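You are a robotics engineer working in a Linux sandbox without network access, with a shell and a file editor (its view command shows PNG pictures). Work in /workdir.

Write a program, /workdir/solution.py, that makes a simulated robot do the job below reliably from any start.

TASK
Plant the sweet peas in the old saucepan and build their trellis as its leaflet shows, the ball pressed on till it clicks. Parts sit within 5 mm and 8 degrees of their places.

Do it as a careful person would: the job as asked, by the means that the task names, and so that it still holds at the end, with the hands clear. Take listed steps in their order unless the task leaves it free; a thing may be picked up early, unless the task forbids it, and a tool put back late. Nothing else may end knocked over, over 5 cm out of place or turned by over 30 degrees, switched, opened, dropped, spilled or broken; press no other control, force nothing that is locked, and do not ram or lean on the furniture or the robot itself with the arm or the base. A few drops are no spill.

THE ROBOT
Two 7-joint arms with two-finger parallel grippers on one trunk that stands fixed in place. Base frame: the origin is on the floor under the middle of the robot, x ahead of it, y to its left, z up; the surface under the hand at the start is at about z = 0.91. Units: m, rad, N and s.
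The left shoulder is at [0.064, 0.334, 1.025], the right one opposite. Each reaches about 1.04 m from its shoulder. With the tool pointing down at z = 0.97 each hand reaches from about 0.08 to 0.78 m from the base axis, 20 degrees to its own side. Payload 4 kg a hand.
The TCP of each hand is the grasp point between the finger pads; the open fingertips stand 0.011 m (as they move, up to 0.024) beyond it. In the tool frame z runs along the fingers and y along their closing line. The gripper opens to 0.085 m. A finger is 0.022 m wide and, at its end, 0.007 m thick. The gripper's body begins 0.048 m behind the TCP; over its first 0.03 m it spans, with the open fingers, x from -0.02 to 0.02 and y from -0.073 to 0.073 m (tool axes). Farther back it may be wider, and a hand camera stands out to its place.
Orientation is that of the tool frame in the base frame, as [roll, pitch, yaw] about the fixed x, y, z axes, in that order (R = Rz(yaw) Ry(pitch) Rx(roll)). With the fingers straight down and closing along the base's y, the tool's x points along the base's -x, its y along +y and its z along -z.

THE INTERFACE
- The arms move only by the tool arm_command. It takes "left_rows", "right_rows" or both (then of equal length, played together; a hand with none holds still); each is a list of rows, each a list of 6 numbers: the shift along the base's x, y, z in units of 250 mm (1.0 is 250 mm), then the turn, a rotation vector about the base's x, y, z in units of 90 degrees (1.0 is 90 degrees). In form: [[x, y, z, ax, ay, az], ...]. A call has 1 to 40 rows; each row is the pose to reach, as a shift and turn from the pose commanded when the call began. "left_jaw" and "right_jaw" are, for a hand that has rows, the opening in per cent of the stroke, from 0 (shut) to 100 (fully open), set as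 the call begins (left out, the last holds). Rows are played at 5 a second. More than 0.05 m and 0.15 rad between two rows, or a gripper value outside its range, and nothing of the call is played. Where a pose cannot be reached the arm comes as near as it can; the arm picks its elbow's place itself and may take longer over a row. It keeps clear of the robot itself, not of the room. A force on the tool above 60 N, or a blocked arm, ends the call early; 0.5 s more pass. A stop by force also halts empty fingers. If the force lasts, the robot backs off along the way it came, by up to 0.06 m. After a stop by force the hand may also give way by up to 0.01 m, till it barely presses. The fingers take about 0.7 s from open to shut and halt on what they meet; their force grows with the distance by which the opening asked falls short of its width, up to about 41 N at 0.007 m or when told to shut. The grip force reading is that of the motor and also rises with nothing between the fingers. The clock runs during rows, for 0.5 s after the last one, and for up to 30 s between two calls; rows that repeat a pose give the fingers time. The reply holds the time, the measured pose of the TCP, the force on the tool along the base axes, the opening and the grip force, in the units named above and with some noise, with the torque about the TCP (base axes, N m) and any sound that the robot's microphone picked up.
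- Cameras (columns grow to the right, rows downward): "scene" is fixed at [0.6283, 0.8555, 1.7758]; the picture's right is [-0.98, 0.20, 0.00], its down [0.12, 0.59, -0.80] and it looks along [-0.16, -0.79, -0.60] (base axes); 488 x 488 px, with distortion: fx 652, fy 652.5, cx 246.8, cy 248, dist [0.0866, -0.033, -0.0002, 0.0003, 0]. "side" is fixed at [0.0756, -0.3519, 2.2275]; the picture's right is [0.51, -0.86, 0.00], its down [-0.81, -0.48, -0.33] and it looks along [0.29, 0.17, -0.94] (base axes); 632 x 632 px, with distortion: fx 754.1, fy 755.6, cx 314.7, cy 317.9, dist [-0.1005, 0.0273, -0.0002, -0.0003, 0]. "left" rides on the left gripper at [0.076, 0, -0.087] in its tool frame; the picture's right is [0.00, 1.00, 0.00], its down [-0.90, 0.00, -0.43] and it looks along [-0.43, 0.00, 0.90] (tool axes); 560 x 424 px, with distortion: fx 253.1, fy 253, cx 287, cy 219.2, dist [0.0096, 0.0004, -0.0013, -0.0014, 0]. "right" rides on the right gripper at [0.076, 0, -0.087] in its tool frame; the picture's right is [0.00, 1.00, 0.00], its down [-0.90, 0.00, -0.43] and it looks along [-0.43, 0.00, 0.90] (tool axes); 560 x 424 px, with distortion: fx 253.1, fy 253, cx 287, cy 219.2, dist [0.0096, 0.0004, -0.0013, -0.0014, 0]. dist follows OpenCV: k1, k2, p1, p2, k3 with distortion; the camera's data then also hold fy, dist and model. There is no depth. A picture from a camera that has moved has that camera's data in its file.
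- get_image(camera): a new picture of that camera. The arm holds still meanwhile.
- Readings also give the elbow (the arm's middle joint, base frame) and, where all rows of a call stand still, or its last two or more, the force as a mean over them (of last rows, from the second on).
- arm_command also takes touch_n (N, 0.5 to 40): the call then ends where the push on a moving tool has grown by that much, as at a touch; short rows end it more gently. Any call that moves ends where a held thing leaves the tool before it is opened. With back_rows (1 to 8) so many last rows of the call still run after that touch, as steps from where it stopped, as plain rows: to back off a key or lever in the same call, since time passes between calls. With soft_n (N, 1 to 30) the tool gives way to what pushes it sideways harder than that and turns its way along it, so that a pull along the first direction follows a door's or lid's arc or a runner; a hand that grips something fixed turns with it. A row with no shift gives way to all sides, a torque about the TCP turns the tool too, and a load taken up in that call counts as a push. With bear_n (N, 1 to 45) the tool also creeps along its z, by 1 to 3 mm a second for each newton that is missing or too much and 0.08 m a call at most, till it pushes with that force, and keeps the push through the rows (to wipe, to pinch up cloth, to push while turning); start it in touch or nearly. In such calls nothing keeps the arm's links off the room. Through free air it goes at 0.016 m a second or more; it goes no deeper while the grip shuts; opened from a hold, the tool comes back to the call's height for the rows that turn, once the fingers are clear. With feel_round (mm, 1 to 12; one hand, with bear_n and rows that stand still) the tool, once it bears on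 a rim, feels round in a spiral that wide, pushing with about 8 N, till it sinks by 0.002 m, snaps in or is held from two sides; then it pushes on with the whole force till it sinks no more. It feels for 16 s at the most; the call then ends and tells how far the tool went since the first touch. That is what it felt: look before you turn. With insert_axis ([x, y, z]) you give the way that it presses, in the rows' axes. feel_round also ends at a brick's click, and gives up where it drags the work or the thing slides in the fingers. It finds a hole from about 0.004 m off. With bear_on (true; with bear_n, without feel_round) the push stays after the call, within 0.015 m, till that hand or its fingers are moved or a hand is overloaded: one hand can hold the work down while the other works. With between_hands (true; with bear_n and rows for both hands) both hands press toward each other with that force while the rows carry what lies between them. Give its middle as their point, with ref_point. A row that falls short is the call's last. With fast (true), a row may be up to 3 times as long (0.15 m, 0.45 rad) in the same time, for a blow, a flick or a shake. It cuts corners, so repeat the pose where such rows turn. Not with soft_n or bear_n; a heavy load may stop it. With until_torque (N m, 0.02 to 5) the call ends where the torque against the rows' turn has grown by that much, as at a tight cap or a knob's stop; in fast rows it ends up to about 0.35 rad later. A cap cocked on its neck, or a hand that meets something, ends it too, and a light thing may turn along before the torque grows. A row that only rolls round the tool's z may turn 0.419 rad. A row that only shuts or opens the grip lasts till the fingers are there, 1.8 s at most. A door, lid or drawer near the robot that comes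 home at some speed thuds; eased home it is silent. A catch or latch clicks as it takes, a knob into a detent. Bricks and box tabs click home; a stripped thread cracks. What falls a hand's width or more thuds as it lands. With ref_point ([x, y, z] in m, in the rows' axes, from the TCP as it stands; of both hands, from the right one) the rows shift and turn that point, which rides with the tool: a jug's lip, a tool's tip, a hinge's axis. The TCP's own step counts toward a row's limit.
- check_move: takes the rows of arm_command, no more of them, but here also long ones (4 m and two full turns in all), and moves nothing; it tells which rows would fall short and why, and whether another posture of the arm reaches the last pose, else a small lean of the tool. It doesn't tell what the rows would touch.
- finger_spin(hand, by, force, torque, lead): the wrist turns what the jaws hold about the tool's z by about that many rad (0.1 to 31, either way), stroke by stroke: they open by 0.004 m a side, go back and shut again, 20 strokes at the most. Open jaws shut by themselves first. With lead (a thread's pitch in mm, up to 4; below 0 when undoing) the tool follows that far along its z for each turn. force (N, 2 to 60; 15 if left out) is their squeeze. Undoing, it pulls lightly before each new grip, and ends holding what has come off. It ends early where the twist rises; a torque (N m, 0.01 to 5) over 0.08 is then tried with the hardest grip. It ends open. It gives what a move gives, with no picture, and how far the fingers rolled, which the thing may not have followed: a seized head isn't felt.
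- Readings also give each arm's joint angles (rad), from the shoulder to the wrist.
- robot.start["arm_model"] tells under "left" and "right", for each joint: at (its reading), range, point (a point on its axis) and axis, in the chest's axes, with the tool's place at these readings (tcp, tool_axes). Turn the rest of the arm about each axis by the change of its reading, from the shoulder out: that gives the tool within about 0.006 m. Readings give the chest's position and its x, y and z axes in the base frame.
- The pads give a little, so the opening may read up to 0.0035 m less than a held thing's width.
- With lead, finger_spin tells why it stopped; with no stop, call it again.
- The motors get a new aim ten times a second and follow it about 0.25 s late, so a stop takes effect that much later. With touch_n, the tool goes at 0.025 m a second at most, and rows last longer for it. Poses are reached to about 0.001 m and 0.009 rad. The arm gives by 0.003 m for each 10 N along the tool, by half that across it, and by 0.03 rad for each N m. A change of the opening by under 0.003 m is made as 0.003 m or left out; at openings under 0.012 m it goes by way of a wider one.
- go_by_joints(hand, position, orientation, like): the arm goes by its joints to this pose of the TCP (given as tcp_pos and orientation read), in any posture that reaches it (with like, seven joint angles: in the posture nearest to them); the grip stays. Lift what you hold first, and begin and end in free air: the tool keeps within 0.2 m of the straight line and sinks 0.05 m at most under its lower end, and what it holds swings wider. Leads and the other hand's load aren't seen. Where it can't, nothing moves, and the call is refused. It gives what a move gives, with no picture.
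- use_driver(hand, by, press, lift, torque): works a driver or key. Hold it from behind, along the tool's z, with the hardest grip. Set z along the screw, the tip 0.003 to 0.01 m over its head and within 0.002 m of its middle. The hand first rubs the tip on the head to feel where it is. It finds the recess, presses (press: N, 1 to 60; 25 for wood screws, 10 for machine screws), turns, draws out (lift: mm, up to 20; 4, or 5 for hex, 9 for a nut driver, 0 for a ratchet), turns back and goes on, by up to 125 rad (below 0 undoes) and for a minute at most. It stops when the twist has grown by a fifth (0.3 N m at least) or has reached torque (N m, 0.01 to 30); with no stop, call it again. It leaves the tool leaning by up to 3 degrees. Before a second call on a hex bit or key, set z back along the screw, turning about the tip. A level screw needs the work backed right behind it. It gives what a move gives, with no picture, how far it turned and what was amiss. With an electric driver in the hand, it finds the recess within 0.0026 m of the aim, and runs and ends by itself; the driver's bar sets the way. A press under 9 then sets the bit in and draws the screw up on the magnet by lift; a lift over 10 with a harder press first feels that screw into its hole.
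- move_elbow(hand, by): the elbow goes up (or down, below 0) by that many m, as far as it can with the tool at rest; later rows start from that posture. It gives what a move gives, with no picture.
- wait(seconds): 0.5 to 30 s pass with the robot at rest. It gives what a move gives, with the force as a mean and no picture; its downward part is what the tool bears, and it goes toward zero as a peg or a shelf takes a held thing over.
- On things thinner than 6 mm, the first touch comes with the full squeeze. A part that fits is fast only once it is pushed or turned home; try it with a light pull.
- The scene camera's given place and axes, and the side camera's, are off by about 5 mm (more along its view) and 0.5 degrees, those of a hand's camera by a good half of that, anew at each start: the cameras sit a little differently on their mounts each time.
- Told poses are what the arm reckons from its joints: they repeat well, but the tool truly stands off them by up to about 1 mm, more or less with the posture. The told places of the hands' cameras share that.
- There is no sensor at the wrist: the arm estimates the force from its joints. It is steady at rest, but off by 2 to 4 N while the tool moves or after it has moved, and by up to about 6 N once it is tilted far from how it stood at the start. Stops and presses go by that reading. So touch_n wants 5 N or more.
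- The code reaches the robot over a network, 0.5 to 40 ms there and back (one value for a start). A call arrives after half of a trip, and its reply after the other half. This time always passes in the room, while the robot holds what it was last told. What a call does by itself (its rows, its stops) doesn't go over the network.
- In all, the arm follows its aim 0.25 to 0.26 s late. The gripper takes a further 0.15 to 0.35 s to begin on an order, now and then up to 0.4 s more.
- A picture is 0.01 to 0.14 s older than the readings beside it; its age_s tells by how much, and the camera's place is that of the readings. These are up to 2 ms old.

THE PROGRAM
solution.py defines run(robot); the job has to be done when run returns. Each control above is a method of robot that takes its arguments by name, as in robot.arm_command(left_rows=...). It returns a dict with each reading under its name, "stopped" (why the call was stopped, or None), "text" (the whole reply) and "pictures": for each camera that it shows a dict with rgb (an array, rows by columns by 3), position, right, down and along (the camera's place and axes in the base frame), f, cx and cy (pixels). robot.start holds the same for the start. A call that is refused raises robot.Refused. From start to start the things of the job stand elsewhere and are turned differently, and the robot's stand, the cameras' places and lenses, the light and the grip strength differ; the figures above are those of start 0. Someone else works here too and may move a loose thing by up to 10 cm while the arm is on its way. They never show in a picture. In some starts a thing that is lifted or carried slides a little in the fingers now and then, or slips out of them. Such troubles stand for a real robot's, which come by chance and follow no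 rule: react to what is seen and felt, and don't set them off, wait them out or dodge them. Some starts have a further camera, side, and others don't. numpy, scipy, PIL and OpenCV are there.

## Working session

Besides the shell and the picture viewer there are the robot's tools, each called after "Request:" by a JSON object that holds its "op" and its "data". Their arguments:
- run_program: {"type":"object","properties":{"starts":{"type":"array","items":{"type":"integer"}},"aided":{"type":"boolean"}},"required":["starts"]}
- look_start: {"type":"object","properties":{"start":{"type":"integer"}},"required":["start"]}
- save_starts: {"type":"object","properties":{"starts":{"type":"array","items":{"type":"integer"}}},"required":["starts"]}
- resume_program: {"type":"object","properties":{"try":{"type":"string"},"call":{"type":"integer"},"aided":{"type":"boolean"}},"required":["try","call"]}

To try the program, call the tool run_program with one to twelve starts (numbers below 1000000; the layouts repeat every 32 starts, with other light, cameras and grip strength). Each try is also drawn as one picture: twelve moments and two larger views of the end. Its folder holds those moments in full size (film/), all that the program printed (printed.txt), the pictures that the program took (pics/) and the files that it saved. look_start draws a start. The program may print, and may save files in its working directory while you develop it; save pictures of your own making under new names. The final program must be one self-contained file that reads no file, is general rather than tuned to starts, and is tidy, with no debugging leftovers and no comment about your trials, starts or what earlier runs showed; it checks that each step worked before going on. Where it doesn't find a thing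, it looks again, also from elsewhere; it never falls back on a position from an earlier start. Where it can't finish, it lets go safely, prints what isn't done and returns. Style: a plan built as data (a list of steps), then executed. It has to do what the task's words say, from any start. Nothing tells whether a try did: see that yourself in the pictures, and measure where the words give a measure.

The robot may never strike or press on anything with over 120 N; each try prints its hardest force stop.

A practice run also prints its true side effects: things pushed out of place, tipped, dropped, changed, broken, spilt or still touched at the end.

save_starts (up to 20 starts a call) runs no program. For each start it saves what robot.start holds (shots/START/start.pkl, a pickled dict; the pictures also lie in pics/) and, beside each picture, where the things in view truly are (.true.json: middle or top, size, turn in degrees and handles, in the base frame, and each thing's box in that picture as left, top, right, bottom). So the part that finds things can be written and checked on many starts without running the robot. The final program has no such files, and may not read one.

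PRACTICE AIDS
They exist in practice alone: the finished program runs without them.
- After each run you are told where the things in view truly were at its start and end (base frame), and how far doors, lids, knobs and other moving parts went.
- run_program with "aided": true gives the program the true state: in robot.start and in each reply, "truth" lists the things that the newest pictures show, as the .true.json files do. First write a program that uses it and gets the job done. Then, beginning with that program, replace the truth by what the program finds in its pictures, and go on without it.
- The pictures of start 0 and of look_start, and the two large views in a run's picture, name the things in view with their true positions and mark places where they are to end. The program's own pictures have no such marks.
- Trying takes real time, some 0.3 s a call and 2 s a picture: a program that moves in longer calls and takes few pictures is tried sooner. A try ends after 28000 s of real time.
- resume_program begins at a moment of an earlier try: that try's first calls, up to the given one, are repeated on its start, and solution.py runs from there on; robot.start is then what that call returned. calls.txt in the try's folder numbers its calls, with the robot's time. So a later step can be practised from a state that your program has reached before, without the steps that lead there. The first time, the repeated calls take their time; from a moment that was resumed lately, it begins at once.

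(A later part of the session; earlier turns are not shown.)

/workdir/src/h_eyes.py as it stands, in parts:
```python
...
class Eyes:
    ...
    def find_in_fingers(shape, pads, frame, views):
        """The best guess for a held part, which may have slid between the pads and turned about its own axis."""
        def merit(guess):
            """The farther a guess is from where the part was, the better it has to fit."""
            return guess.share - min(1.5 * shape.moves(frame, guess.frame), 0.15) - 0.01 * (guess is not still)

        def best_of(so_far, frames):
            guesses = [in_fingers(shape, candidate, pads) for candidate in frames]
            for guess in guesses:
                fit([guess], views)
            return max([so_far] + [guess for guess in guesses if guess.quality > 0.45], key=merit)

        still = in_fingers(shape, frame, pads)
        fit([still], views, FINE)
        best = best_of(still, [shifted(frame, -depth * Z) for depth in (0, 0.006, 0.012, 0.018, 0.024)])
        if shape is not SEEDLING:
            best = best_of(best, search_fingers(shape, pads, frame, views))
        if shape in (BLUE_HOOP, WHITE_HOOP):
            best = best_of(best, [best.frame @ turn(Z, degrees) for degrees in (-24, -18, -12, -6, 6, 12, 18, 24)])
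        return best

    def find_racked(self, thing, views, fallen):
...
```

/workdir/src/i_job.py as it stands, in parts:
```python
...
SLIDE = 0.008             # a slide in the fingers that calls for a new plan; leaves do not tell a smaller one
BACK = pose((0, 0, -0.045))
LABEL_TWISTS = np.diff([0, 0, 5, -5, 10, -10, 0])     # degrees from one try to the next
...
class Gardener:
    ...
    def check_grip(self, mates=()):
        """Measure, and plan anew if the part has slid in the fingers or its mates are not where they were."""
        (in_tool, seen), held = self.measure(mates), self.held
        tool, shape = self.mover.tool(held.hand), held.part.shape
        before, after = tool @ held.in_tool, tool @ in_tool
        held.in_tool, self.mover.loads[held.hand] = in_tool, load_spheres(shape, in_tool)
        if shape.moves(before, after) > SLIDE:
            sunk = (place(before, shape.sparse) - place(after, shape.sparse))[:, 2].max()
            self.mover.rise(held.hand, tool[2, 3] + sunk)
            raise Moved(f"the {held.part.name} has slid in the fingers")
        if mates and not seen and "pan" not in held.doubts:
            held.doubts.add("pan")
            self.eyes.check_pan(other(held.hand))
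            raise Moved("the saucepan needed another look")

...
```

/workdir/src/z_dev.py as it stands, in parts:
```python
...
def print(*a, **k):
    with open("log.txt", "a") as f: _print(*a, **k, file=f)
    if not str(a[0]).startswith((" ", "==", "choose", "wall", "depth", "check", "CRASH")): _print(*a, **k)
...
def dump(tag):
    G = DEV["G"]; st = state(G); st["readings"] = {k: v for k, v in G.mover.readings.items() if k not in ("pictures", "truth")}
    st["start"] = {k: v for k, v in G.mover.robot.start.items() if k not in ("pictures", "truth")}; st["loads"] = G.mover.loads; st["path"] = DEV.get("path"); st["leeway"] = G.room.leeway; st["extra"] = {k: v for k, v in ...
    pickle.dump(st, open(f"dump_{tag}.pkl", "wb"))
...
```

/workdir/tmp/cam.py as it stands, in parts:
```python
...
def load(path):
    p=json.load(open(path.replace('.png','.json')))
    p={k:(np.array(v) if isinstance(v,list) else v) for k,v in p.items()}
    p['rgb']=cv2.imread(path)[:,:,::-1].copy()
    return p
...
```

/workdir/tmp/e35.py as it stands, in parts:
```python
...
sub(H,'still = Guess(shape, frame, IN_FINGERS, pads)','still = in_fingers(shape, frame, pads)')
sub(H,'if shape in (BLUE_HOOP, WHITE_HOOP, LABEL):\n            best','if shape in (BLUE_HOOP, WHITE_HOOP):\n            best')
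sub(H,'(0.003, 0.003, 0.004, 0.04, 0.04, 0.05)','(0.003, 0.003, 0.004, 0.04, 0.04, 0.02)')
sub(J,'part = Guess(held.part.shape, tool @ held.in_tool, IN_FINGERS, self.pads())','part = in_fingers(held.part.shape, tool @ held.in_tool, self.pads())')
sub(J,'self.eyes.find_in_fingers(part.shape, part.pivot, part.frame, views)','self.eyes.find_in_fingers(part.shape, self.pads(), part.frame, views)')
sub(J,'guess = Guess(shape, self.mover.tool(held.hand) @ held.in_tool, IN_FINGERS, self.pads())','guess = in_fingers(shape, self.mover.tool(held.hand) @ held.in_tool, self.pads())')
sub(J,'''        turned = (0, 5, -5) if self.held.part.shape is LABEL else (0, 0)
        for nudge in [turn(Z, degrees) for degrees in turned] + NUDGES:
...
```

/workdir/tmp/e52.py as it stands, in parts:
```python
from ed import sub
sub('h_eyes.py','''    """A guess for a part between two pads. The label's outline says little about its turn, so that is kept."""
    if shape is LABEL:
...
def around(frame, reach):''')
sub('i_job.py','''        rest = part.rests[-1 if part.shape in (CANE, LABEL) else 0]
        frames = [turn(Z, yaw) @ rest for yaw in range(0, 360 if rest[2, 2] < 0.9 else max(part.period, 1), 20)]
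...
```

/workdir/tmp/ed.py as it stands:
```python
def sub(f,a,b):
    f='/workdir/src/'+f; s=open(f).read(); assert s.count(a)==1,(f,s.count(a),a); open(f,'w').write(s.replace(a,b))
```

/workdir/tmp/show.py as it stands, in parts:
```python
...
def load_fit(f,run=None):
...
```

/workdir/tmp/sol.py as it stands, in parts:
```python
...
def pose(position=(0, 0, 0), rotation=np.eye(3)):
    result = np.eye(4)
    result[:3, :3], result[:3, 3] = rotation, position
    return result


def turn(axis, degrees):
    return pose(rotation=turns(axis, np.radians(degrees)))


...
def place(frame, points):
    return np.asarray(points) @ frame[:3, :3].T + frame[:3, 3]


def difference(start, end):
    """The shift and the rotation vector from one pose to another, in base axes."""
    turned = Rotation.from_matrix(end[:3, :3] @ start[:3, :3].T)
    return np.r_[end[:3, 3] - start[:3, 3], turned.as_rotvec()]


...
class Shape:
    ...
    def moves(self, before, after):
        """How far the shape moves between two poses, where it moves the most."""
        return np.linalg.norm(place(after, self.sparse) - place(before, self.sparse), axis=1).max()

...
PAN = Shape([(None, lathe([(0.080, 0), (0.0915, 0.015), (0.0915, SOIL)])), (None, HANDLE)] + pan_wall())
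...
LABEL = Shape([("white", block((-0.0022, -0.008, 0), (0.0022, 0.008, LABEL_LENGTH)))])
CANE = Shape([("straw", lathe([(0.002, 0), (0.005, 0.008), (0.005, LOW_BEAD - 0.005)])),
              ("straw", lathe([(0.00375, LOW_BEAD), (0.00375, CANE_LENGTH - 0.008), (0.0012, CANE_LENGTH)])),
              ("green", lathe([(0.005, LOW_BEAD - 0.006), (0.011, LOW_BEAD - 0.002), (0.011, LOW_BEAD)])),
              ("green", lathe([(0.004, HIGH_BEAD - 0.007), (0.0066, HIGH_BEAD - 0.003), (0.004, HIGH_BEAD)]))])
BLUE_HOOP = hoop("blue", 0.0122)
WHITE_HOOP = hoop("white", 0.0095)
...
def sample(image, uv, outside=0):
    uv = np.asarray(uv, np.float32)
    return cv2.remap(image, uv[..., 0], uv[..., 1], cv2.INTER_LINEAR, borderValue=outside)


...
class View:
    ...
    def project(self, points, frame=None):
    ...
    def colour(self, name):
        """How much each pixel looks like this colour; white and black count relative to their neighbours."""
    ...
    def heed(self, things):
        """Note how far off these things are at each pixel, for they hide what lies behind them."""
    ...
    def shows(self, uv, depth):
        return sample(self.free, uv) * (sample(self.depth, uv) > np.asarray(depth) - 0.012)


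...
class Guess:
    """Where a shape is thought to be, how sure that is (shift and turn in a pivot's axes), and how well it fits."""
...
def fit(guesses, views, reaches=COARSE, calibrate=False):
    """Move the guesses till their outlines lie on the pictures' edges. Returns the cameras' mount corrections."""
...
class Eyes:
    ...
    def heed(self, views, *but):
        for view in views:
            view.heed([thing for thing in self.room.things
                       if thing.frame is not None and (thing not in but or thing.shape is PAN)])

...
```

```bash
cd /workdir; awk '/^choose label/{c=1} /^choose cane/{c=0} c==1' runs/050_start122/log.txt | grep -E "^choose|^Step|grip #|TOUCH|label:|jaw" | cut -c1-170 | head -70
```

```text
choose label right aside False leeway 0 w 0.016 tilt 44 az -10 above 0 at [ 0.5936 -0.4104  0.915 ]
  #152 t221 r arm jaw=35 p[ 0.4799 -0.1077  1.0597] F[-0.4 -0.3 -2. ] w0.0300 g0  
  #164 t239 r arm jaw=17 p[ 0.5774 -0.4095  1.0141] F[-1.6  0.8 -0.9] w0.0163 g21  
  #166 t242 r arm jaw=0 p[ 0.5786 -0.4089  1.0629] F[-2.4  1.8 -2.9] w0.0163 g36  
  #177 t263 l arm jaw=100 p[0.5092 0.0632 1.1304] F[ 0.2 -1.4 -3.2] w0.0852 g0  
  grip #183 moved 7.7 mytilt 0 label: err[4.7 -0.3 -4.5] true z[1.045, 1.141] tilt 2 yaw -116.0 (mine -90.5)
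  grip #186 moved 4.3 mytilt 2 label: err[2.6 -0.9 -6.7] true z[0.999, 1.095] tilt 2 yaw -116.0 (mine -90.5)
  grip #189 moved 11.3 mytilt 0 label: err[-3.7 0.1 2.7] true z[1.003, 1.098] tilt 0 yaw -117.0 (mine -91.0)
Step 'stand the label in its slot': the label has slid in the fingers.
  #191 t278 l arm jaw=100 p[0.4555 0.0023 1.0385] F[-1.8 -1.3 -2.9] w0.0852 g0  
  grip #194 moved 0.6 mytilt 1 label: err[-3.3 0.7 1.9] true z[1.044, 1.139] tilt 0 yaw -116.0 (mine -90.9)
  grip #197 moved 2.2 mytilt 0 label: err[-3.7 0.4 0.0] true z[0.992, 1.087] tilt 0 yaw -116.0 (mine -90.4)
  #199 t285 r arm touch=6 p[ 0.4456 -0.1415  1.0847] F[-2.2  2.4  0.3] w0.0168 g35 stopped in row 9 (right hand): TOUCH 
  #200 t287 r arm touch=6 p[ 0.4456 -0.1419  1.0845] F[-1.4  3.5 -0.2] w0.0168 g36 stopped in row 5 (right hand): TOUCH 
  grip #202 moved 0.8 mytilt 0 label: err[-3.6 0.9 0.0] true z[0.985, 1.08] tilt 0 yaw -116.0 (mine -90.6)
  grip #206 moved 3.7 mytilt 2 label: err[-3.8 0.6 -3.3] true z[0.996, 1.091] tilt 1 yaw -121.0 (mine -90.8)
  #208 t292 r arm touch=6 p[ 0.446  -0.1415  1.0845] F[-1.9  3.1  0. ] w0.0168 g36 stopped in row 10 (right hand): TOUCH 
  #210 t295 r arm touch=6 p[ 0.4456 -0.1412  1.0843] F[-1.8  2.7 -0.4] w0.0168 g36 stopped in row 3 (right hand): TOUCH 
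  #211 t296 r arm touch=6 p[ 0.446  -0.1415  1.0844] F[-1.6  1.4 -1.9] w0.0168 g36 stopped in row 3 (right hand): TOUCH 
  grip #213 moved 1.2 mytilt 0 label: err[-3.4 0.5 -4.2] true z[0.985, 1.08] tilt 0 yaw -121.0 (mine -90.6)
  grip #217 moved 6.1 mytilt 1 label: err[2.5 0.1 -4.2] true z[0.999, 1.094] tilt 1 yaw -111.0 (mine -91.0)
  grip #220 moved 1.8 mytilt 0 label: err[2.6 -0.5 -6.5] true z[1.0, 1.095] tilt 0 yaw -111.0 (mine -90.9)
  #223 t304 r arm touch=6 p[ 0.4393 -0.1426  1.0843] F[-1.5  1.2  0.2] w0.0168 g36 stopped in row 3 (right hand): TOUCH 
  #224 t305 r arm touch=6 p[ 0.4393 -0.1425  1.0843] F[-1.3  1.6  0.6] w0.0168 g36 stopped in row 3 (right hand): TOUCH 
  grip #226 moved 1.1 mytilt 1 label: err[1.9 -0.4 -6.2] true z[0.985, 1.08] tilt 1 yaw -111.0 (mine -91.1)
  grip #230 moved 2.3 mytilt 1 label: err[3.7 -1.4 -7.5] true z[1.001, 1.096] tilt 1 yaw -126.0 (mine -91.0)
  grip #233 moved 2.6 mytilt 1 label: err[4.0 -2.0 -4.8] true z[1.003, 1.099] tilt 1 yaw -126.0 (mine -90.8)
  #236 t313 r arm touch=6 p[ 0.4385 -0.1384  1.0839] F[-0.3  1.4  0.6] w0.0168 g36 stopped in row 2 (right hand): TOUCH 
  #237 t314 r arm touch=6 p[ 0.4384 -0.1385  1.0839] F[-1.3  1.5  0.5] w0.0168 g36 stopped in row 3 (right hand): TOUCH 
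  grip #239 moved 1.3 mytilt 0 label: err[3.6 -1.6 -4.1] true z[0.985, 1.08] tilt 0 yaw -126.0 (mine -90.5)
  grip #243 moved 2.8 mytilt 1 label: err[1.3 -0.1 -5.4] true z[1.001, 1.096] tilt 1 yaw -106.0 (mine -90.9)
  grip #246 moved 2.4 mytilt 0 label: err[1.7 -0.6 -7.0] true z[1.001, 1.096] tilt 0 yaw -106.0 (mine -90.9)
  #249 t323 r arm touch=6 p[ 0.4391 -0.1439  1.0839] F[-1.5  3.1 -0.8] w0.0168 g36 stopped in row 3 (right hand): TOUCH 
  #250 t324 r arm touch=6 p[ 0.4391 -0.1438  1.0839] F[-2.3  2.8 -0.6] w0.0168 g36 stopped in row 3 (right hand): TOUCH 
  grip #252 moved 1.5 mytilt 1 label: err[1.2 -0.4 -7.7] true z[0.985, 1.08] tilt 1 yaw -105.0 (mine -90.6)
  grip #256 moved 3.4 mytilt 2 label: err[2.1 -0.8 -10.1] true z[1.003, 1.099] tilt 2 yaw -116.0 (mine -90.8)
  grip #259 moved 2.5 mytilt 1 label: err[2.9 -1.2 -13.6] true z[1.007, 1.102] tilt 0 yaw -116.0 (mine -90.9)
  #262 t333 r arm touch=6 p[ 0.4385 -0.1416  1.0834] F[-2.   2.   0.7] w0.0168 g36 stopped in row 4 (right hand): TOUCH 
  #263 t334 r arm touch=6 p[ 0.4376 -0.1412  1.0833] F[-1.5  2.6 -1. ] w0.0168 g36 stopped in row 3 (right hand): TOUCH 
  grip #265 moved 0.6 mytilt 0 label: err[3.0 -0.8 -13.3] true z[0.985, 1.08] tilt 0 yaw -116.0 (mine -91.0)
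  grip #269 moved 2.7 mytilt 1 label: err[1.8 -0.9 -15.9] true z[1.009, 1.104] tilt 1 yaw -116.0 (mine -91.1)
  #272 t342 r arm touch=6 p[ 0.4376 -0.14    1.0833] F[-1.3  2.7 -1.8] w0.0168 g36 stopped in row 5 (right hand): TOUCH 
  #273 t343 r arm touch=6 p[ 0.4373 -0.14    1.0832] F[-1.4  2.4 -1.4] w0.0168 g36 stopped in row 2 (right hand): TOUCH 
  grip #275 moved 0.8 mytilt 1 label: err[3.2 -0.3 -15.4] true z[0.985, 1.08] tilt 0 yaw -115.0 (mine -90.9)
  grip #279 moved 13.8 mytilt 0 label: err[3.0 -0.9 -1.7] true z[1.011, 1.106] tilt 0 yaw -115.0 (mine -91.0)
Step 'stand the label in its slot': the label has slid in the fingers.
  #282 t349 l arm jaw=100 p[0.4555 0.0023 1.0385] F[-1.8 -1.5 -3.7] w0.0852 g0  
  grip #285 moved 1.2 mytilt 1 label: err[3.6 -0.1 -0.8] true z[1.047, 1.142] tilt 0 yaw -115.0 (mine -90.9)
  grip #288 moved 1.6 mytilt 1 label: err[2.9 -0.8 -0.3] true z[0.996, 1.091] tilt 1 yaw -115.0 (mine -90.4)
  #290 t357 r arm touch=6 p[ 0.4369 -0.1397  1.0831] F[-1.6  2.3  1.3] w0.0168 g36 stopped in row 9 (right hand): TOUCH 
  #291 t358 r arm touch=6 p[ 0.4374 -0.1401  1.0831] F[-1.2  2.2  1.5] w0.0168 g36 stopped in row 5 (right hand): TOUCH 
  grip #293 moved 1.2 mytilt 0 label: err[3.2 -0.5 0.6] true z[0.985, 1.08] tilt 1 yaw -115.0 (mine -90.9)
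  grip #297 moved 0.5 mytilt 0 label: err[3.2 -1.6 0.1] true z[0.996, 1.091] tilt 1 yaw -120.0 (mine -90.9)
  #299 t364 r arm touch=6 p[ 0.4379 -0.1393  1.083 ] F[-0.6  1.7 -0.4] w0.0168 g36 stopped in row 9 (right hand): TOUCH 
  #300 t366 r arm touch=6 p[ 0.4391 -0.1396  1.0829] F[-1.8  1.1 -0.3] w0.0168 g36 stopped in row 5 (right hand): TOUCH 
  grip #302 moved 1.2 mytilt 1 label: err[3.6 -0.7 0.4] true z[0.985, 1.08] tilt 1 yaw -120.0 (mine -90.6)
  grip #306 moved 2.1 mytilt 0 label: err[2.1 -0.5 0.6] true z[0.996, 1.092] tilt 1 yaw -110.0 (mine -90.7)
  #308 t372 r arm touch=6 p[ 0.4382 -0.1421  1.083 ] F[-1.9  0.9  0.6] w0.0168 g36 stopped in row 9 (right hand): TOUCH 
  #309 t373 r arm touch=6 p[ 0.4384 -0.1422  1.0829] F[-1.6  1.   0.5] w0.0168 g36 stopped in row 5 (right hand): TOUCH 
  grip #311 moved 0.8 mytilt 1 label: err[2.2 -0.7 0.7] true z[0.985, 1.08] tilt 1 yaw -109.0 (mine -90.8)
  grip #315 moved 2.5 mytilt 1 label: err[3.8 -1.1 0.2] true z[0.994, 1.09] tilt 1 yaw -124.0 (mine -90.4)
  grip #318 moved 0.6 mytilt 0 label: err[4.1 -1.0 -0.2] true z[0.996, 1.091] tilt 0 yaw -124.0 (mine -90.8)
  #320 t380 r arm touch=6 p[ 0.4371 -0.1383  1.0826] F[-0.2  1.  -1.2] w0.0168 g36 stopped in row 9 (right hand): TOUCH 
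  #321 t382 r arm touch=6 p[ 0.4367 -0.1381  1.0826] F[-0.5  2.  -2.2] w0.0168 g36 stopped in row 5 (right hand): TOUCH 
  grip #323 moved 0.9 mytilt 0 label: err[4.1 -1.5 0.2] true z[0.985, 1.08] tilt 0 yaw -125.0 (mine -91.1)
  grip #327 moved 2.8 mytilt 0 label: err[1.6 -0.2 0.0] true z[0.996, 1.091] tilt 0 yaw -105.0 (mine -91.1)
  grip #330 moved 0.5 mytilt 1 label: err[1.3 -0.1 0.2] true z[0.995, 1.09] tilt 0 yaw -104.0 (mine -90.6)
  #332 t389 r arm touch=6 p[ 0.4384 -0.1442  1.0827] F[-2.9  1.9 -0.8] w0.0168 g36 stopped in row 8 (right hand): TOUCH 
  #333 t391 r arm touch=6 p[ 0.4386 -0.1443  1.0826] F[-2.8  2.1 -1.2] w0.0168 g35 stopped in row 5 (right hand): TOUCH 
  grip #335 moved 1.4 mytilt 1 label: err[1.8 -0.2 0.7] true z[0.985, 1.08] tilt 1 yaw -104.0 (mine -91.0)
```

```bash
cd /workdir; python3 tmp/show.py 050_start121 260_measure 288_measure 312_measure; cp tmp/a.png tmp/b.png;  python3 tmp/show.py 050_start122 '16*_confirm' 183_measure 189_measure 197_measure; awk '/^choose label/{c=1} /^choose cane/{c=0} c==1' runs/050_start122/log.txt | grep -E "^choose|^Step|label: err|confirm" | grep -v "grip #" | cut -c1-170; awk '/^choose label/{c=1} /^choose cane/{c=0} c==1' runs/050_start122/log.txt | head -16 | cut -c1-170;  grep "label: err" runs/050_start122/log.txt | head -1;  awk '/^choose label/{c=1} /^choose cane/{c=0} c==1' runs/050_start122/log.txt | grep "grip #" | tail -8 | cut -c1-170
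```

```text
choose label right aside False leeway 0 w 0.016 tilt 44 az -10 above 0 at [ 0.5936 -0.4104  0.915 ]
  fit 161_confirm_55: ? [-1.0 0.7 0.1|0.1 -0.0 0.2] 467/629
Step 'stand the label in its slot': the label has slid in the fingers.
Step 'stand the label in its slot': the label has slid in the fingers.
Step 'stand the label in its slot': the label does not go into its place.
Step 'stand the label in its slot': the label does not go into its place.
   True label: err[0.2 -0.1 1.5] true z[0.95, 1.045] tilt 0 yaw -93.0 (mine -90.9)
choose label right aside False leeway 0 w 0.016 tilt 44 az -10 above 0 at [ 0.5936 -0.4104  0.915 ]
  #152 t221 r arm jaw=35 p[ 0.4799 -0.1077  1.0597] F[-0.4 -0.3 -2. ] w0.0300 g0  
  fit 161_confirm_55: ? [-1.0 0.7 0.1|0.1 -0.0 0.2] 467/629
  #163 t237 r arm touch=8 p[ 0.5783 -0.4103  1.0132] F[-2.1  0.7 -1.7] w0.0300 g0  
  #164 t239 r arm jaw=17 p[ 0.5774 -0.4095  1.0141] F[-1.6  0.8 -0.9] w0.0163 g21  
  #166 t242 r arm jaw=0 p[ 0.5786 -0.4089  1.0629] F[-2.4  1.8 -2.9] w0.0163 g36  
  #173 t257 r go_  p[ 0.6818 -0.2483  1.2704] F[-2.2  4.3 -1.3] w0.0163 g36   SLOW 0.7 cpu 0.0
  #174 t259 r go_  p[ 0.641  -0.2098  1.2371] F[-1.7  3.4 -1.5] w0.0163 g36   SLOW 0.8 cpu 0.0
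  #177 t263 l arm jaw=100 p[0.5092 0.0632 1.1304] F[ 0.2 -1.4 -3.2] w0.0852 g0  
  fit 183_best_of_56: LABEL [-0.1 0.2 -0.4|-0.0 -1.6 0.0] 22/132,76/128
  fit 183_best_of_57: LABEL [-0.5 0.3 -1.2|0.1 -0.9 0.0] 25/135,70/135
  fit 183_best_of_58: LABEL [-0.6 0.4 1.1|0.2 -0.5 -0.0] 26/138,71/138
  fit 183_best_of_59: LABEL [-1.5 0.5 -1.6|0.4 0.6 -0.0] 27/141,74/157
  fit 183_best_of_60: LABEL [-1.1 0.5 0.5|0.3 0.2 -0.0] 25/142,74/161
  fit 183_best_of_61: LABEL [0.1 0.7 -1.2|1.1 -0.9 0.5] 16/137,77/132
  fit 183_best_of_62: LABEL [0.1 1.6 1.0|1.1 -0.5 0.5] 12/141,55/129
   label: err[-0.3 -0.4 -0.0] true z[0.915, 1.01] tilt 0 yaw -83.0 (mine -82.8)
  grip #510 moved 2.1 mytilt 1 label: err[0.2 0.3 0.5] true z[0.996, 1.091] tilt 1 yaw -97.0 (mine -90.5)
  grip #513 moved 0.9 mytilt 0 label: err[0.0 -0.0 1.6] true z[0.995, 1.09] tilt 0 yaw -98.0 (mine -91.0)
  grip #518 moved 1.2 mytilt 1 label: err[0.2 -0.4 2.9] true z[0.982, 1.078] tilt 0 yaw -98.0 (mine -90.9)
  grip #522 moved 1.7 mytilt 1 label: err[1.1 -0.1 1.0] true z[0.994, 1.089] tilt 1 yaw -102.0 (mine -90.8)
  grip #527 moved 0.7 mytilt 0 label: err[1.8 -0.8 1.0] true z[0.983, 1.078] tilt 0 yaw -102.0 (mine -90.6)
  grip #531 moved 2.2 mytilt 0 label: err[-0.1 0.2 1.9] true z[0.995, 1.09] tilt 0 yaw -93.0 (mine -90.9)
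  grip #534 moved 0.8 mytilt 0 label: err[-0.5 -0.2 1.1] true z[0.994, 1.089] tilt 0 yaw -93.0 (mine -90.9)
  grip #539 moved 1.2 mytilt 1 label: err[-0.5 0.2 0.7] true z[0.95, 1.045] tilt 0 yaw -93.0 (mine -91.2)Traceback (most recent call last):
  File "/workdir/tmp/show.py", line 28, in <module>
    d=load_fit(f); ims+=[fitpic(v,list(zip(d['shapes'],d['after'])),460) for v in d['views']]
                         ~~~~~~^^^^^^^^^^^^^^^^^^^^^^^^^^^^^^^^^^^^^^^^^
  File "/workdir/tmp/show.py", line 21, in fitpic
    im=draw(v,items,3,True); k=size/max(im.shape[:2]); im=cv2.resize(im,None,fx=k,fy=k,interpolation=cv2.INTER_AREA if k<1 else cv2.INTER_CUBIC)
  File "/workdir/tmp/dev.py", line 18, in draw
    pts,nr,col=outline(shape,frame,view,view.frame)
               ~~~~~~~^^^^^^^^^^^^^^^^^^^^^^^^^^^^^
  File "/workdir/tmp/sol.py", line 333, in outline
    for colour, corners in shape.pieces:
                           ^^^^^^^^^^^^
AttributeError: 'NoneType' object has no attribute 'pieces'
```

View /workdir/tmp/b.png

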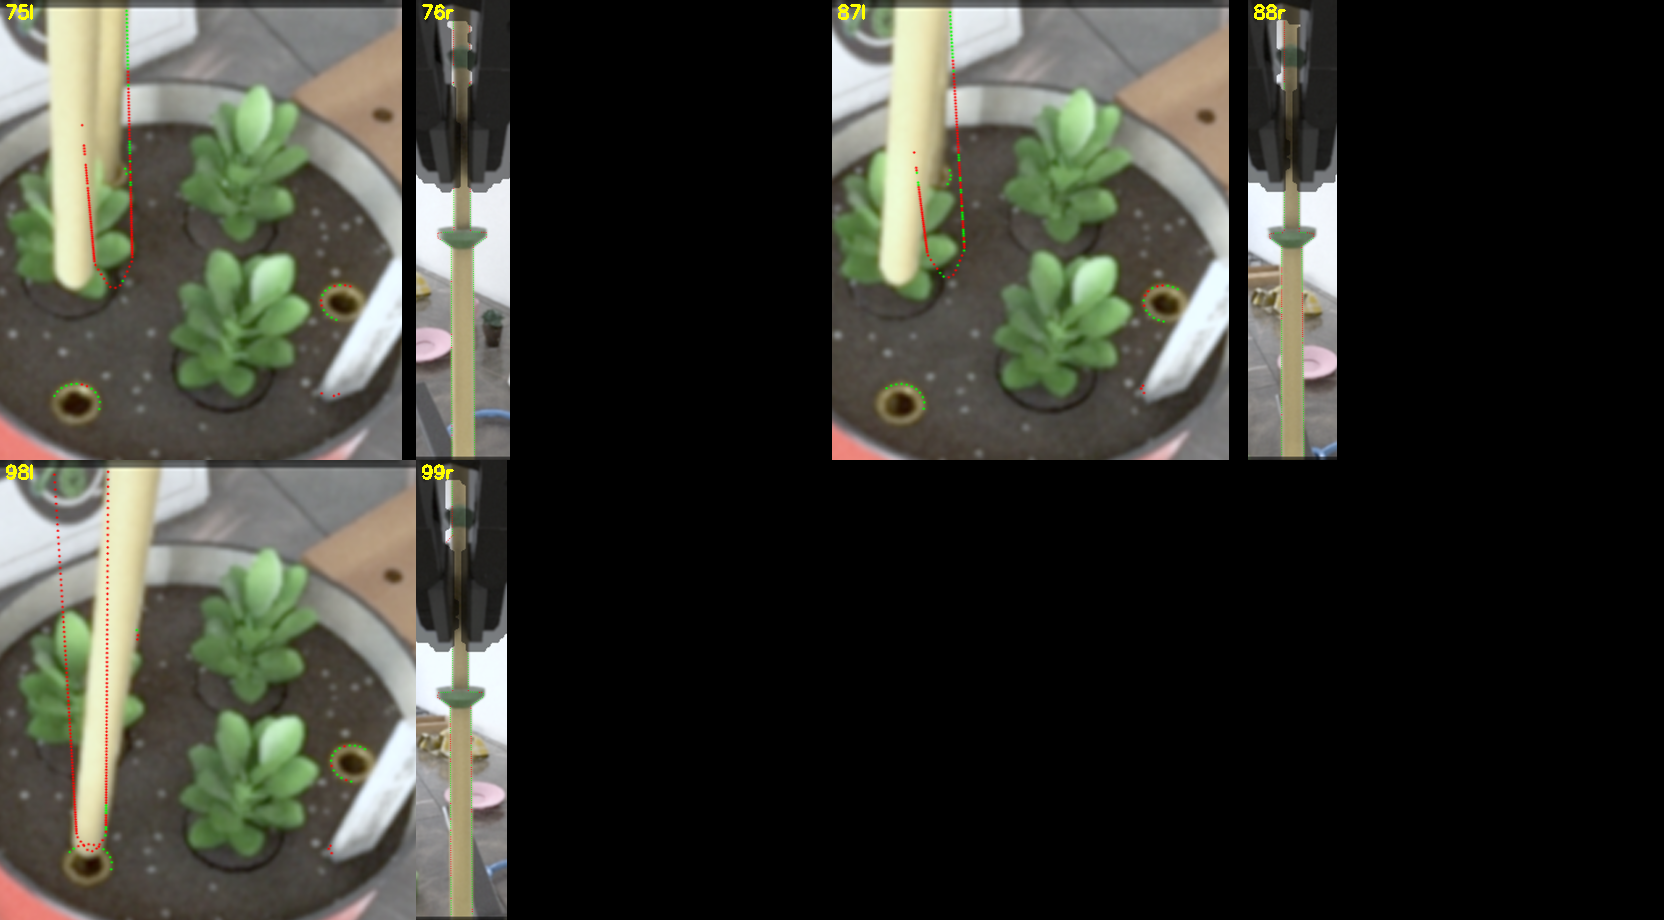

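View /workdir/tmp/a.png

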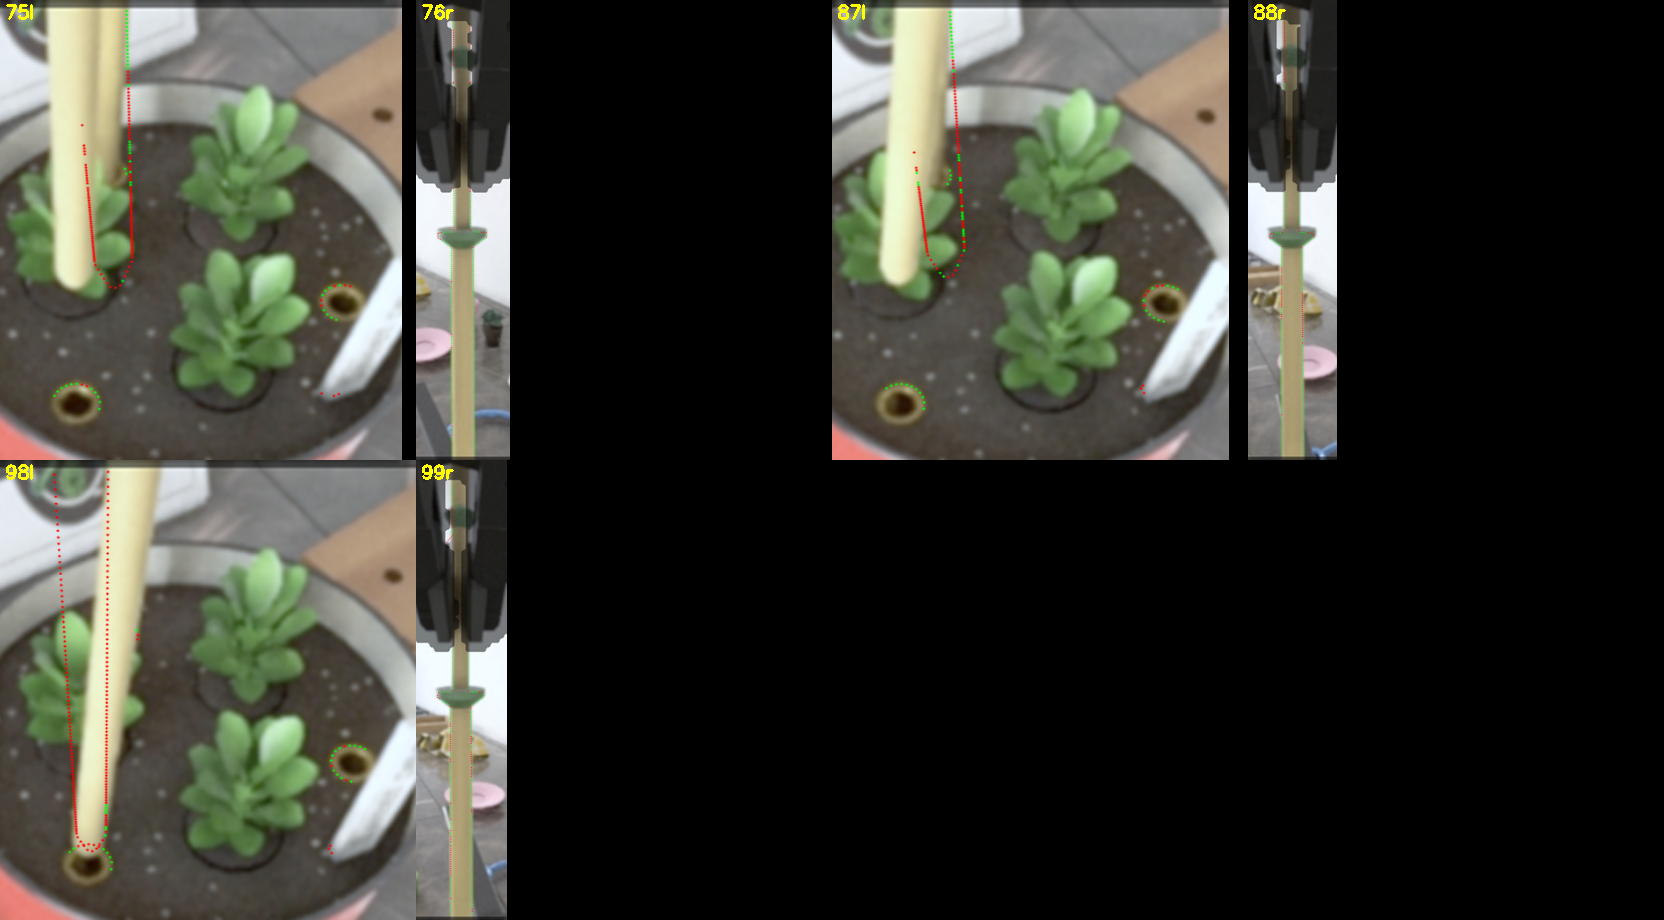

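```bash
cd /workdir/tmp; cat > cc.py <<'EOF'
from show import *
d=load_fit(glob.glob('/workdir/runs/050_start121/fit_312_measure*')[0]); v=d['views'][0]
uv=v.project(place(d['after'][0],[(0,0,0.02)]))[0][0].round().astype(int)
for du in range(-12,20,2): print(du, v.image[uv[1],uv[0]+du].round(), v.hsv[uv[1],uv[0]+du].round(2), v.colour('straw')[uv[1],uv[0]+du].round(2))
EOF
python3 cc.py; cd ..; python3 tmp/show.py 050_start122 183_measure 189_measure 197_measure
```

```text
-12 [37. 31. 27.] [25.92  0.26  0.14] 0.0
-10 [33. 28. 23.] [30.43  0.31  0.13] 0.0
-8 [37. 32. 23.] [40.1   0.36  0.14] 0.96
-6 [98. 92. 63.] [48.41  0.36  0.39] 0.97
-4 [205. 201. 145.] [55.4   0.29  0.8 ] 0.18
-2 [220. 215. 150.] [55.48  0.32  0.86] 0.21
0 [219. 212. 146.] [53.93  0.33  0.86] 0.41
2 [206. 194. 132.] [50.56  0.36  0.81] 0.92
4 [170. 159. 106.] [49.08  0.38  0.67] 1.0
6 [118. 109.  76.] [46.68  0.35  0.46] 0.92
8 [45. 38. 25.] [39.07  0.44  0.17] 1.0
10 [29. 23. 19.] [27.32  0.33  0.11] 0.0
12 [33. 29. 27.] [22.95  0.2   0.13] 0.0
14 [31. 27. 23.] [28.25  0.25  0.12] 0.0
16 [32. 28. 24.] [34.69  0.27  0.13] 0.28
18 [31. 28. 23.] [37.29  0.26  0.12] 0.41
```

View /workdir/tmp/a.png

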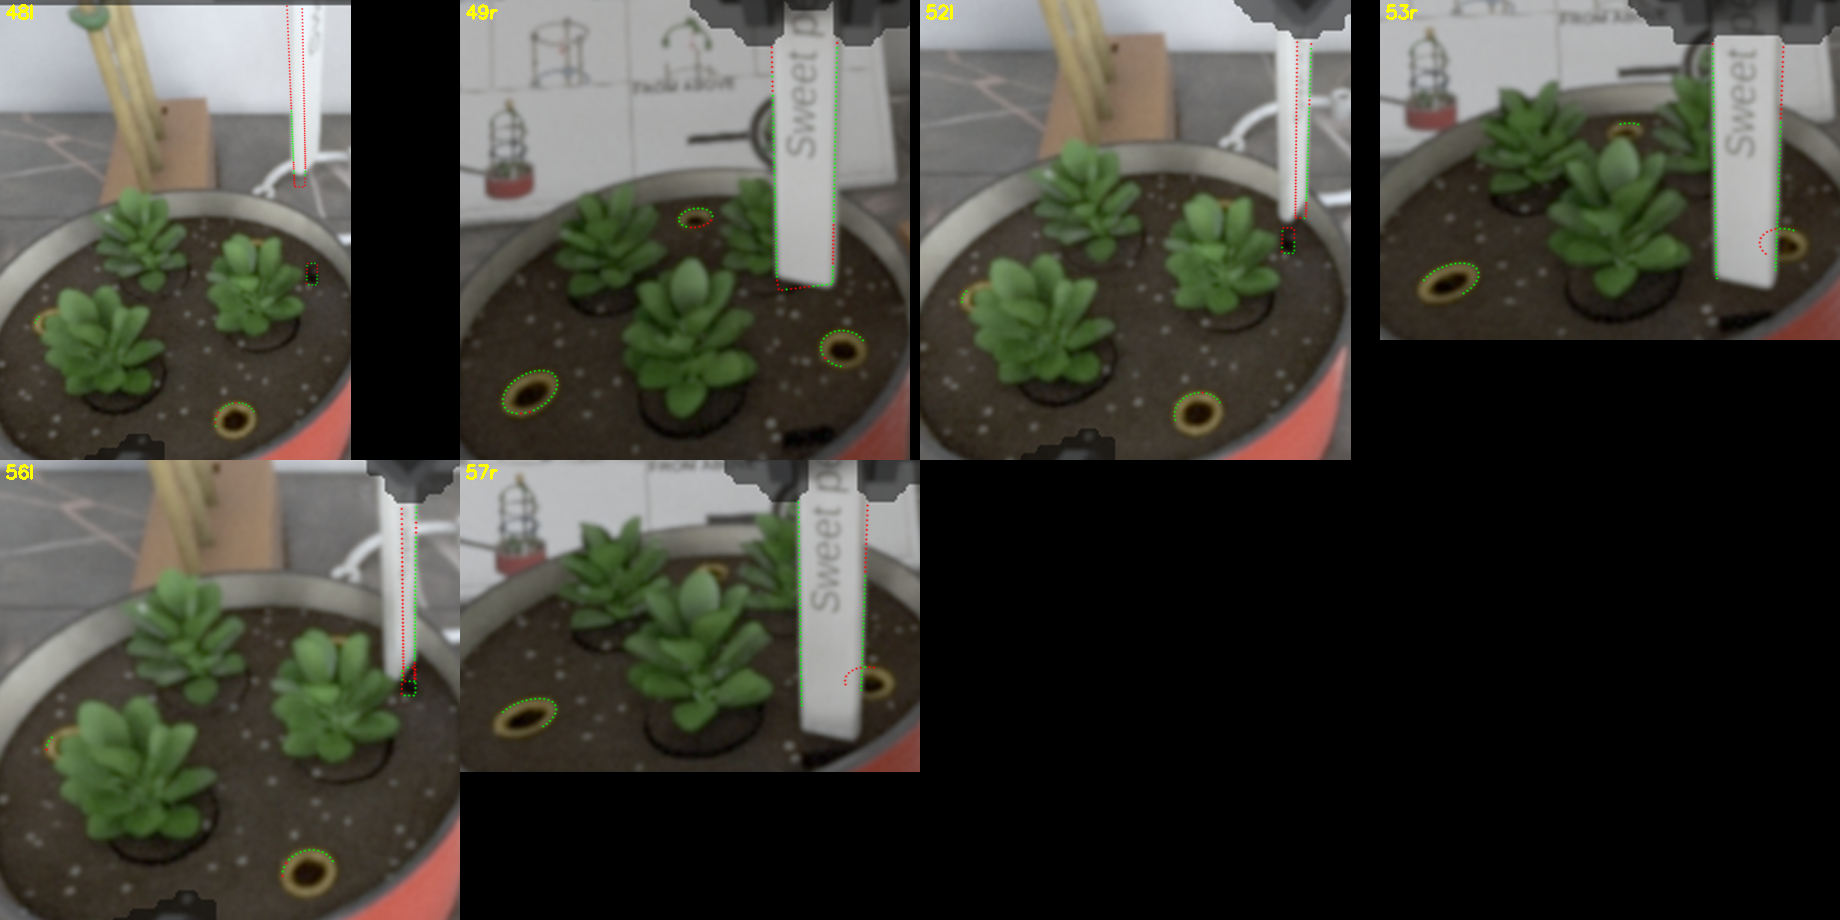

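```bash
cd /workdir/tmp; nproc; cat > tw.py <<'EOF'
from show import *
import re,sys
from multiprocessing import Pool
def job(a):
    f,e=a
    try: d=load_fit(f)
    except Exception as x: return None
    fr,piv=d['before'][0][1],d['before'][0][3]; out=[]
    for v in d['views']: v.heed(d['known']+[NS(shape=PAN,frame=b[1]) for b in d['before'][1:2]])
    for tw in range(-30,31,6):
        F=fr@turn(Z,tw); g=Guess(LABEL,F,d['before'][0][2],pose(piv[:3,3],F[:3,:3])); fit([g],d['views']); out.append(g.share)
    return f,e,out
if __name__=='__main__':
    jobs=[]
    for log in sorted(glob.glob('/workdir/runs/04[2-8]_*/log.txt')+glob.glob('/workdir/runs/050_*/log.txt')+glob.glob('/workdir/runs/03[4-9]_*/log.txt')):
        L=open(log).read(); k=0
        for m in re.finditer(r'fit (\d+_measure_\d+): LABEL.*\n  grip #\d+ .*true z\[([\d.]+),.* yaw (-?[\d.]+) \(mine (-?[\d.]+)\)',L):
            if float(m.group(2))>0.99:
                k+=1
                if k<4 or (k%5==0 and k<30): jobs.append((log[:-7]+f'fit_{m.group(1)}.pkl',(float(m.group(3))-float(m.group(4))+90)%180-90))
    print(len(jobs))
    with Pool(8) as p: R=[r for r in p.map(job,jobs) if r]
    pickle.dump(R,open('tw.pkl','wb'))
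EOF
OMP_NUM_THREADS=1 OPENBLAS_NUM_THREADS=1 timeout 560 python3 tw.py; python3 - <<'EOF'
import pickle,numpy as np
R=pickle.load(open('/workdir/tmp/tw.pkl','rb')); tw=np.arange(-30,31,6)
E=np.array([r[1] for r in R]); S=np.array([r[2] for r in R]); best=tw[S.argmax(1)]; gain=S.max(1)-S[:,5]
print(len(R),'true |e| pct',np.percentile(abs(E),[50,90,95,99]))
for lo,hi in((0,3),(3,7),(7,12),(12,90)):
    m=(abs(E)>=lo)&(abs(E)<hi)
    if m.any(): print(lo,hi,m.sum(),'err of best',np.percentile(abs(best-E)[m],[50,90,100]).round(),'gain',np.percentile(gain[m],[10,50,90,97,100]).round(2))
for r,b,g in zip(R,best,gain):
    if abs(r[1])>7 or g>0.1: print(r[0][14:50],round(r[1]),b,round(g,2),np.round(r[2],2).tolist())
EOF
```

```text
2
177
177 true |e| pct [ 0.4    3.9   10.94  25.696]
0 3 153 err of best [ 1.  6. 12.] gain [0.   0.   0.01 0.02 0.05]
3 7 14 err of best [3. 5. 9.] gain [0.   0.   0.07 0.09 0.09]
7 12 2 err of best [3. 5. 5.] gain [0.18 0.19 0.2  0.2  0.2 ]
12 90 8 err of best [3. 7. 8.] gain [0.16 0.21 0.23 0.23 0.23]
048_start329/fit_207_measure_83.pkl -11 -12 0.18 [0.48, 0.46, 0.7, 0.7, 0.69, 0.51, 0.52, 0.66, 0.64, 0.55, 0.35]
050_start118/fit_172_measure_83.pkl -11 -6 0.2 [0.65, 0.68, 0.84, 0.85, 0.86, 0.65, 0.85, 0.84, 0.81, 0.63, 0.64]
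050_start122/fit_183_measure_64.pkl -26 -30 0.16 [0.55, 0.5, 0.4, 0.4, 0.38, 0.39, 0.39, 0.39, 0.38, 0.43, 0.43]
050_start122/fit_186_measure_73.pkl -26 -24 0.23 [0.77, 0.78, 0.78, 0.57, 0.56, 0.55, 0.58, 0.56, 0.72, 0.66, 0.66]
050_start122/fit_189_measure_82.pkl -26 -18 0.21 [0.79, 0.79, 0.79, 0.63, 0.6, 0.58, 0.58, 0.6, 0.58, 0.73, 0.62]
050_start122/fit_197_measure_100.pkl -26 -24 0.23 [0.79, 0.79, 0.74, 0.63, 0.58, 0.56, 0.56, 0.59, 0.61, 0.64, 0.64]
050_start122/fit_233_measure_148.pkl -35 -30 0.21 [0.81, 0.71, 0.6, 0.61, 0.59, 0.6, 0.61, 0.61, 0.6, 0.59, 0.49]
050_start122/fit_269_measure_196.pkl -25 -18 0.15 [0.68, 0.69, 0.69, 0.54, 0.56, 0.54, 0.56, 0.56, 0.66, 0.69, 0.57]
050_start122/fit_306_measure_244.pkl -19 -18 0.19 [0.78, 0.8, 0.8, 0.8, 0.63, 0.61, 0.62, 0.75, 0.75, 0.75, 0.66]
050_start122/fit_339_measure_292.pkl -24 -24 0.21 [0.78, 0.78, 0.77, 0.59, 0.59, 0.57, 0.59, 0.57, 0.73, 0.71, 0.61]
```

```bash
cd /workdir/tmp; cat > e54.py <<'EOF'
from ed import sub
sub('h_eyes.py','''        if shape in (BLUE_HOOP, WHITE_HOOP):
            best = best_of(best, [best.frame @ turn(Z, degrees) for degrees in (-24, -18, -12, -6, 6, 12, 18, 24)])
        return best
''','''        if shape in (BLUE_HOOP, WHITE_HOOP, LABEL):
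            turned = best_of(best, [best.frame @ turn(Z, degrees) for degrees in range(-30, 31, 6) if degrees])
            if shape is not LABEL or turned.share > best.share + 0.12:
                best = turned
        return best
''')
sub('i_job.py','''        if shape.moves(before, after) > SLIDE:
''','''        if shape.moves(before, after) > SLIDE or np.linalg.norm(difference(before, after)[3:]) > TWIST:
''')
sub('i_job.py','''BACK = pose(''','''TWIST = np.radians(15)    # a turn in the fingers that calls for one
BACK = pose(''')
EOF
python3 e54.py; bash build.sh; cat > hs.py <<'EOF'
from show import *
import re,sys
from multiprocessing import Pool
def job(f):
    try: d=load_fit(f)
    except Exception as x: return None
    out=[]
    for v in d['views']:
        P=place(d['after'][0],[(0,0,z) for z in np.arange(0.015,0.135,0.004)]); uv,dep=v.project(P); ok=v.shows([uv],[dep])[0]>0.9
        ok&=(uv>3).all(1)&(uv<(556,420)).all(1)
        if ok.sum()>5:
            side=np.cross(d['after'][0][:3,2],v.frame[:3,3]-P[10]); side/=np.linalg.norm(side)
            H=[np.median(sample(v.hsv,[v.project(P[ok]+s*side)[0]])[0],0) for s in(-0.003,0,0.003)]
            out.append((f,v.hand,np.array(H)))
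    return out
if __name__=='__main__':
    jobs=[]
    for log in sorted(glob.glob('/workdir/runs/04[2-8]_*/log.txt')+glob.glob('/workdir/runs/050_*/log.txt')+glob.glob('/workdir/runs/03[4-9]_*/log.txt')):
        L=open(log).read(); k=0
        for m in re.finditer(r'fit (\d+_measure_\d+): CANE.*\n  grip #\d+ .*err\[(\S+) (\S+) .*true z\[([\d.]+),',L):
            if float(m.group(4))>0.99 and np.hypot(float(m.group(2)),float(m.group(3)))<1.5:
                k+=1
                if k%2: jobs.append(log[:-7]+f'fit_{m.group(1)}.pkl')
    with Pool(2) as p: R=[x for r in p.map(job,jobs) if r for x in r]
    H=np.array([r[2] for r in R]).reshape(-1,3); print(len(R)); print(np.percentile(H,[0.3,1,5,25,50,75,95,99,99.7],axis=0).round(2))
EOF
OMP_NUM_THREADS=1 OPENBLAS_NUM_THREADS=1 timeout 560 python3 hs.py
```

```text
520
[[40.28  0.33  0.28]
 [40.53  0.36  0.29]
 [41.02  0.39  0.34]
 [42.14  0.44  0.42]
 [43.65  0.47  0.51]
 [45.35  0.5   0.61]
 [48.33  0.54  0.74]
 [49.87  0.57  0.85]
 [55.67  0.58  0.89]]
```

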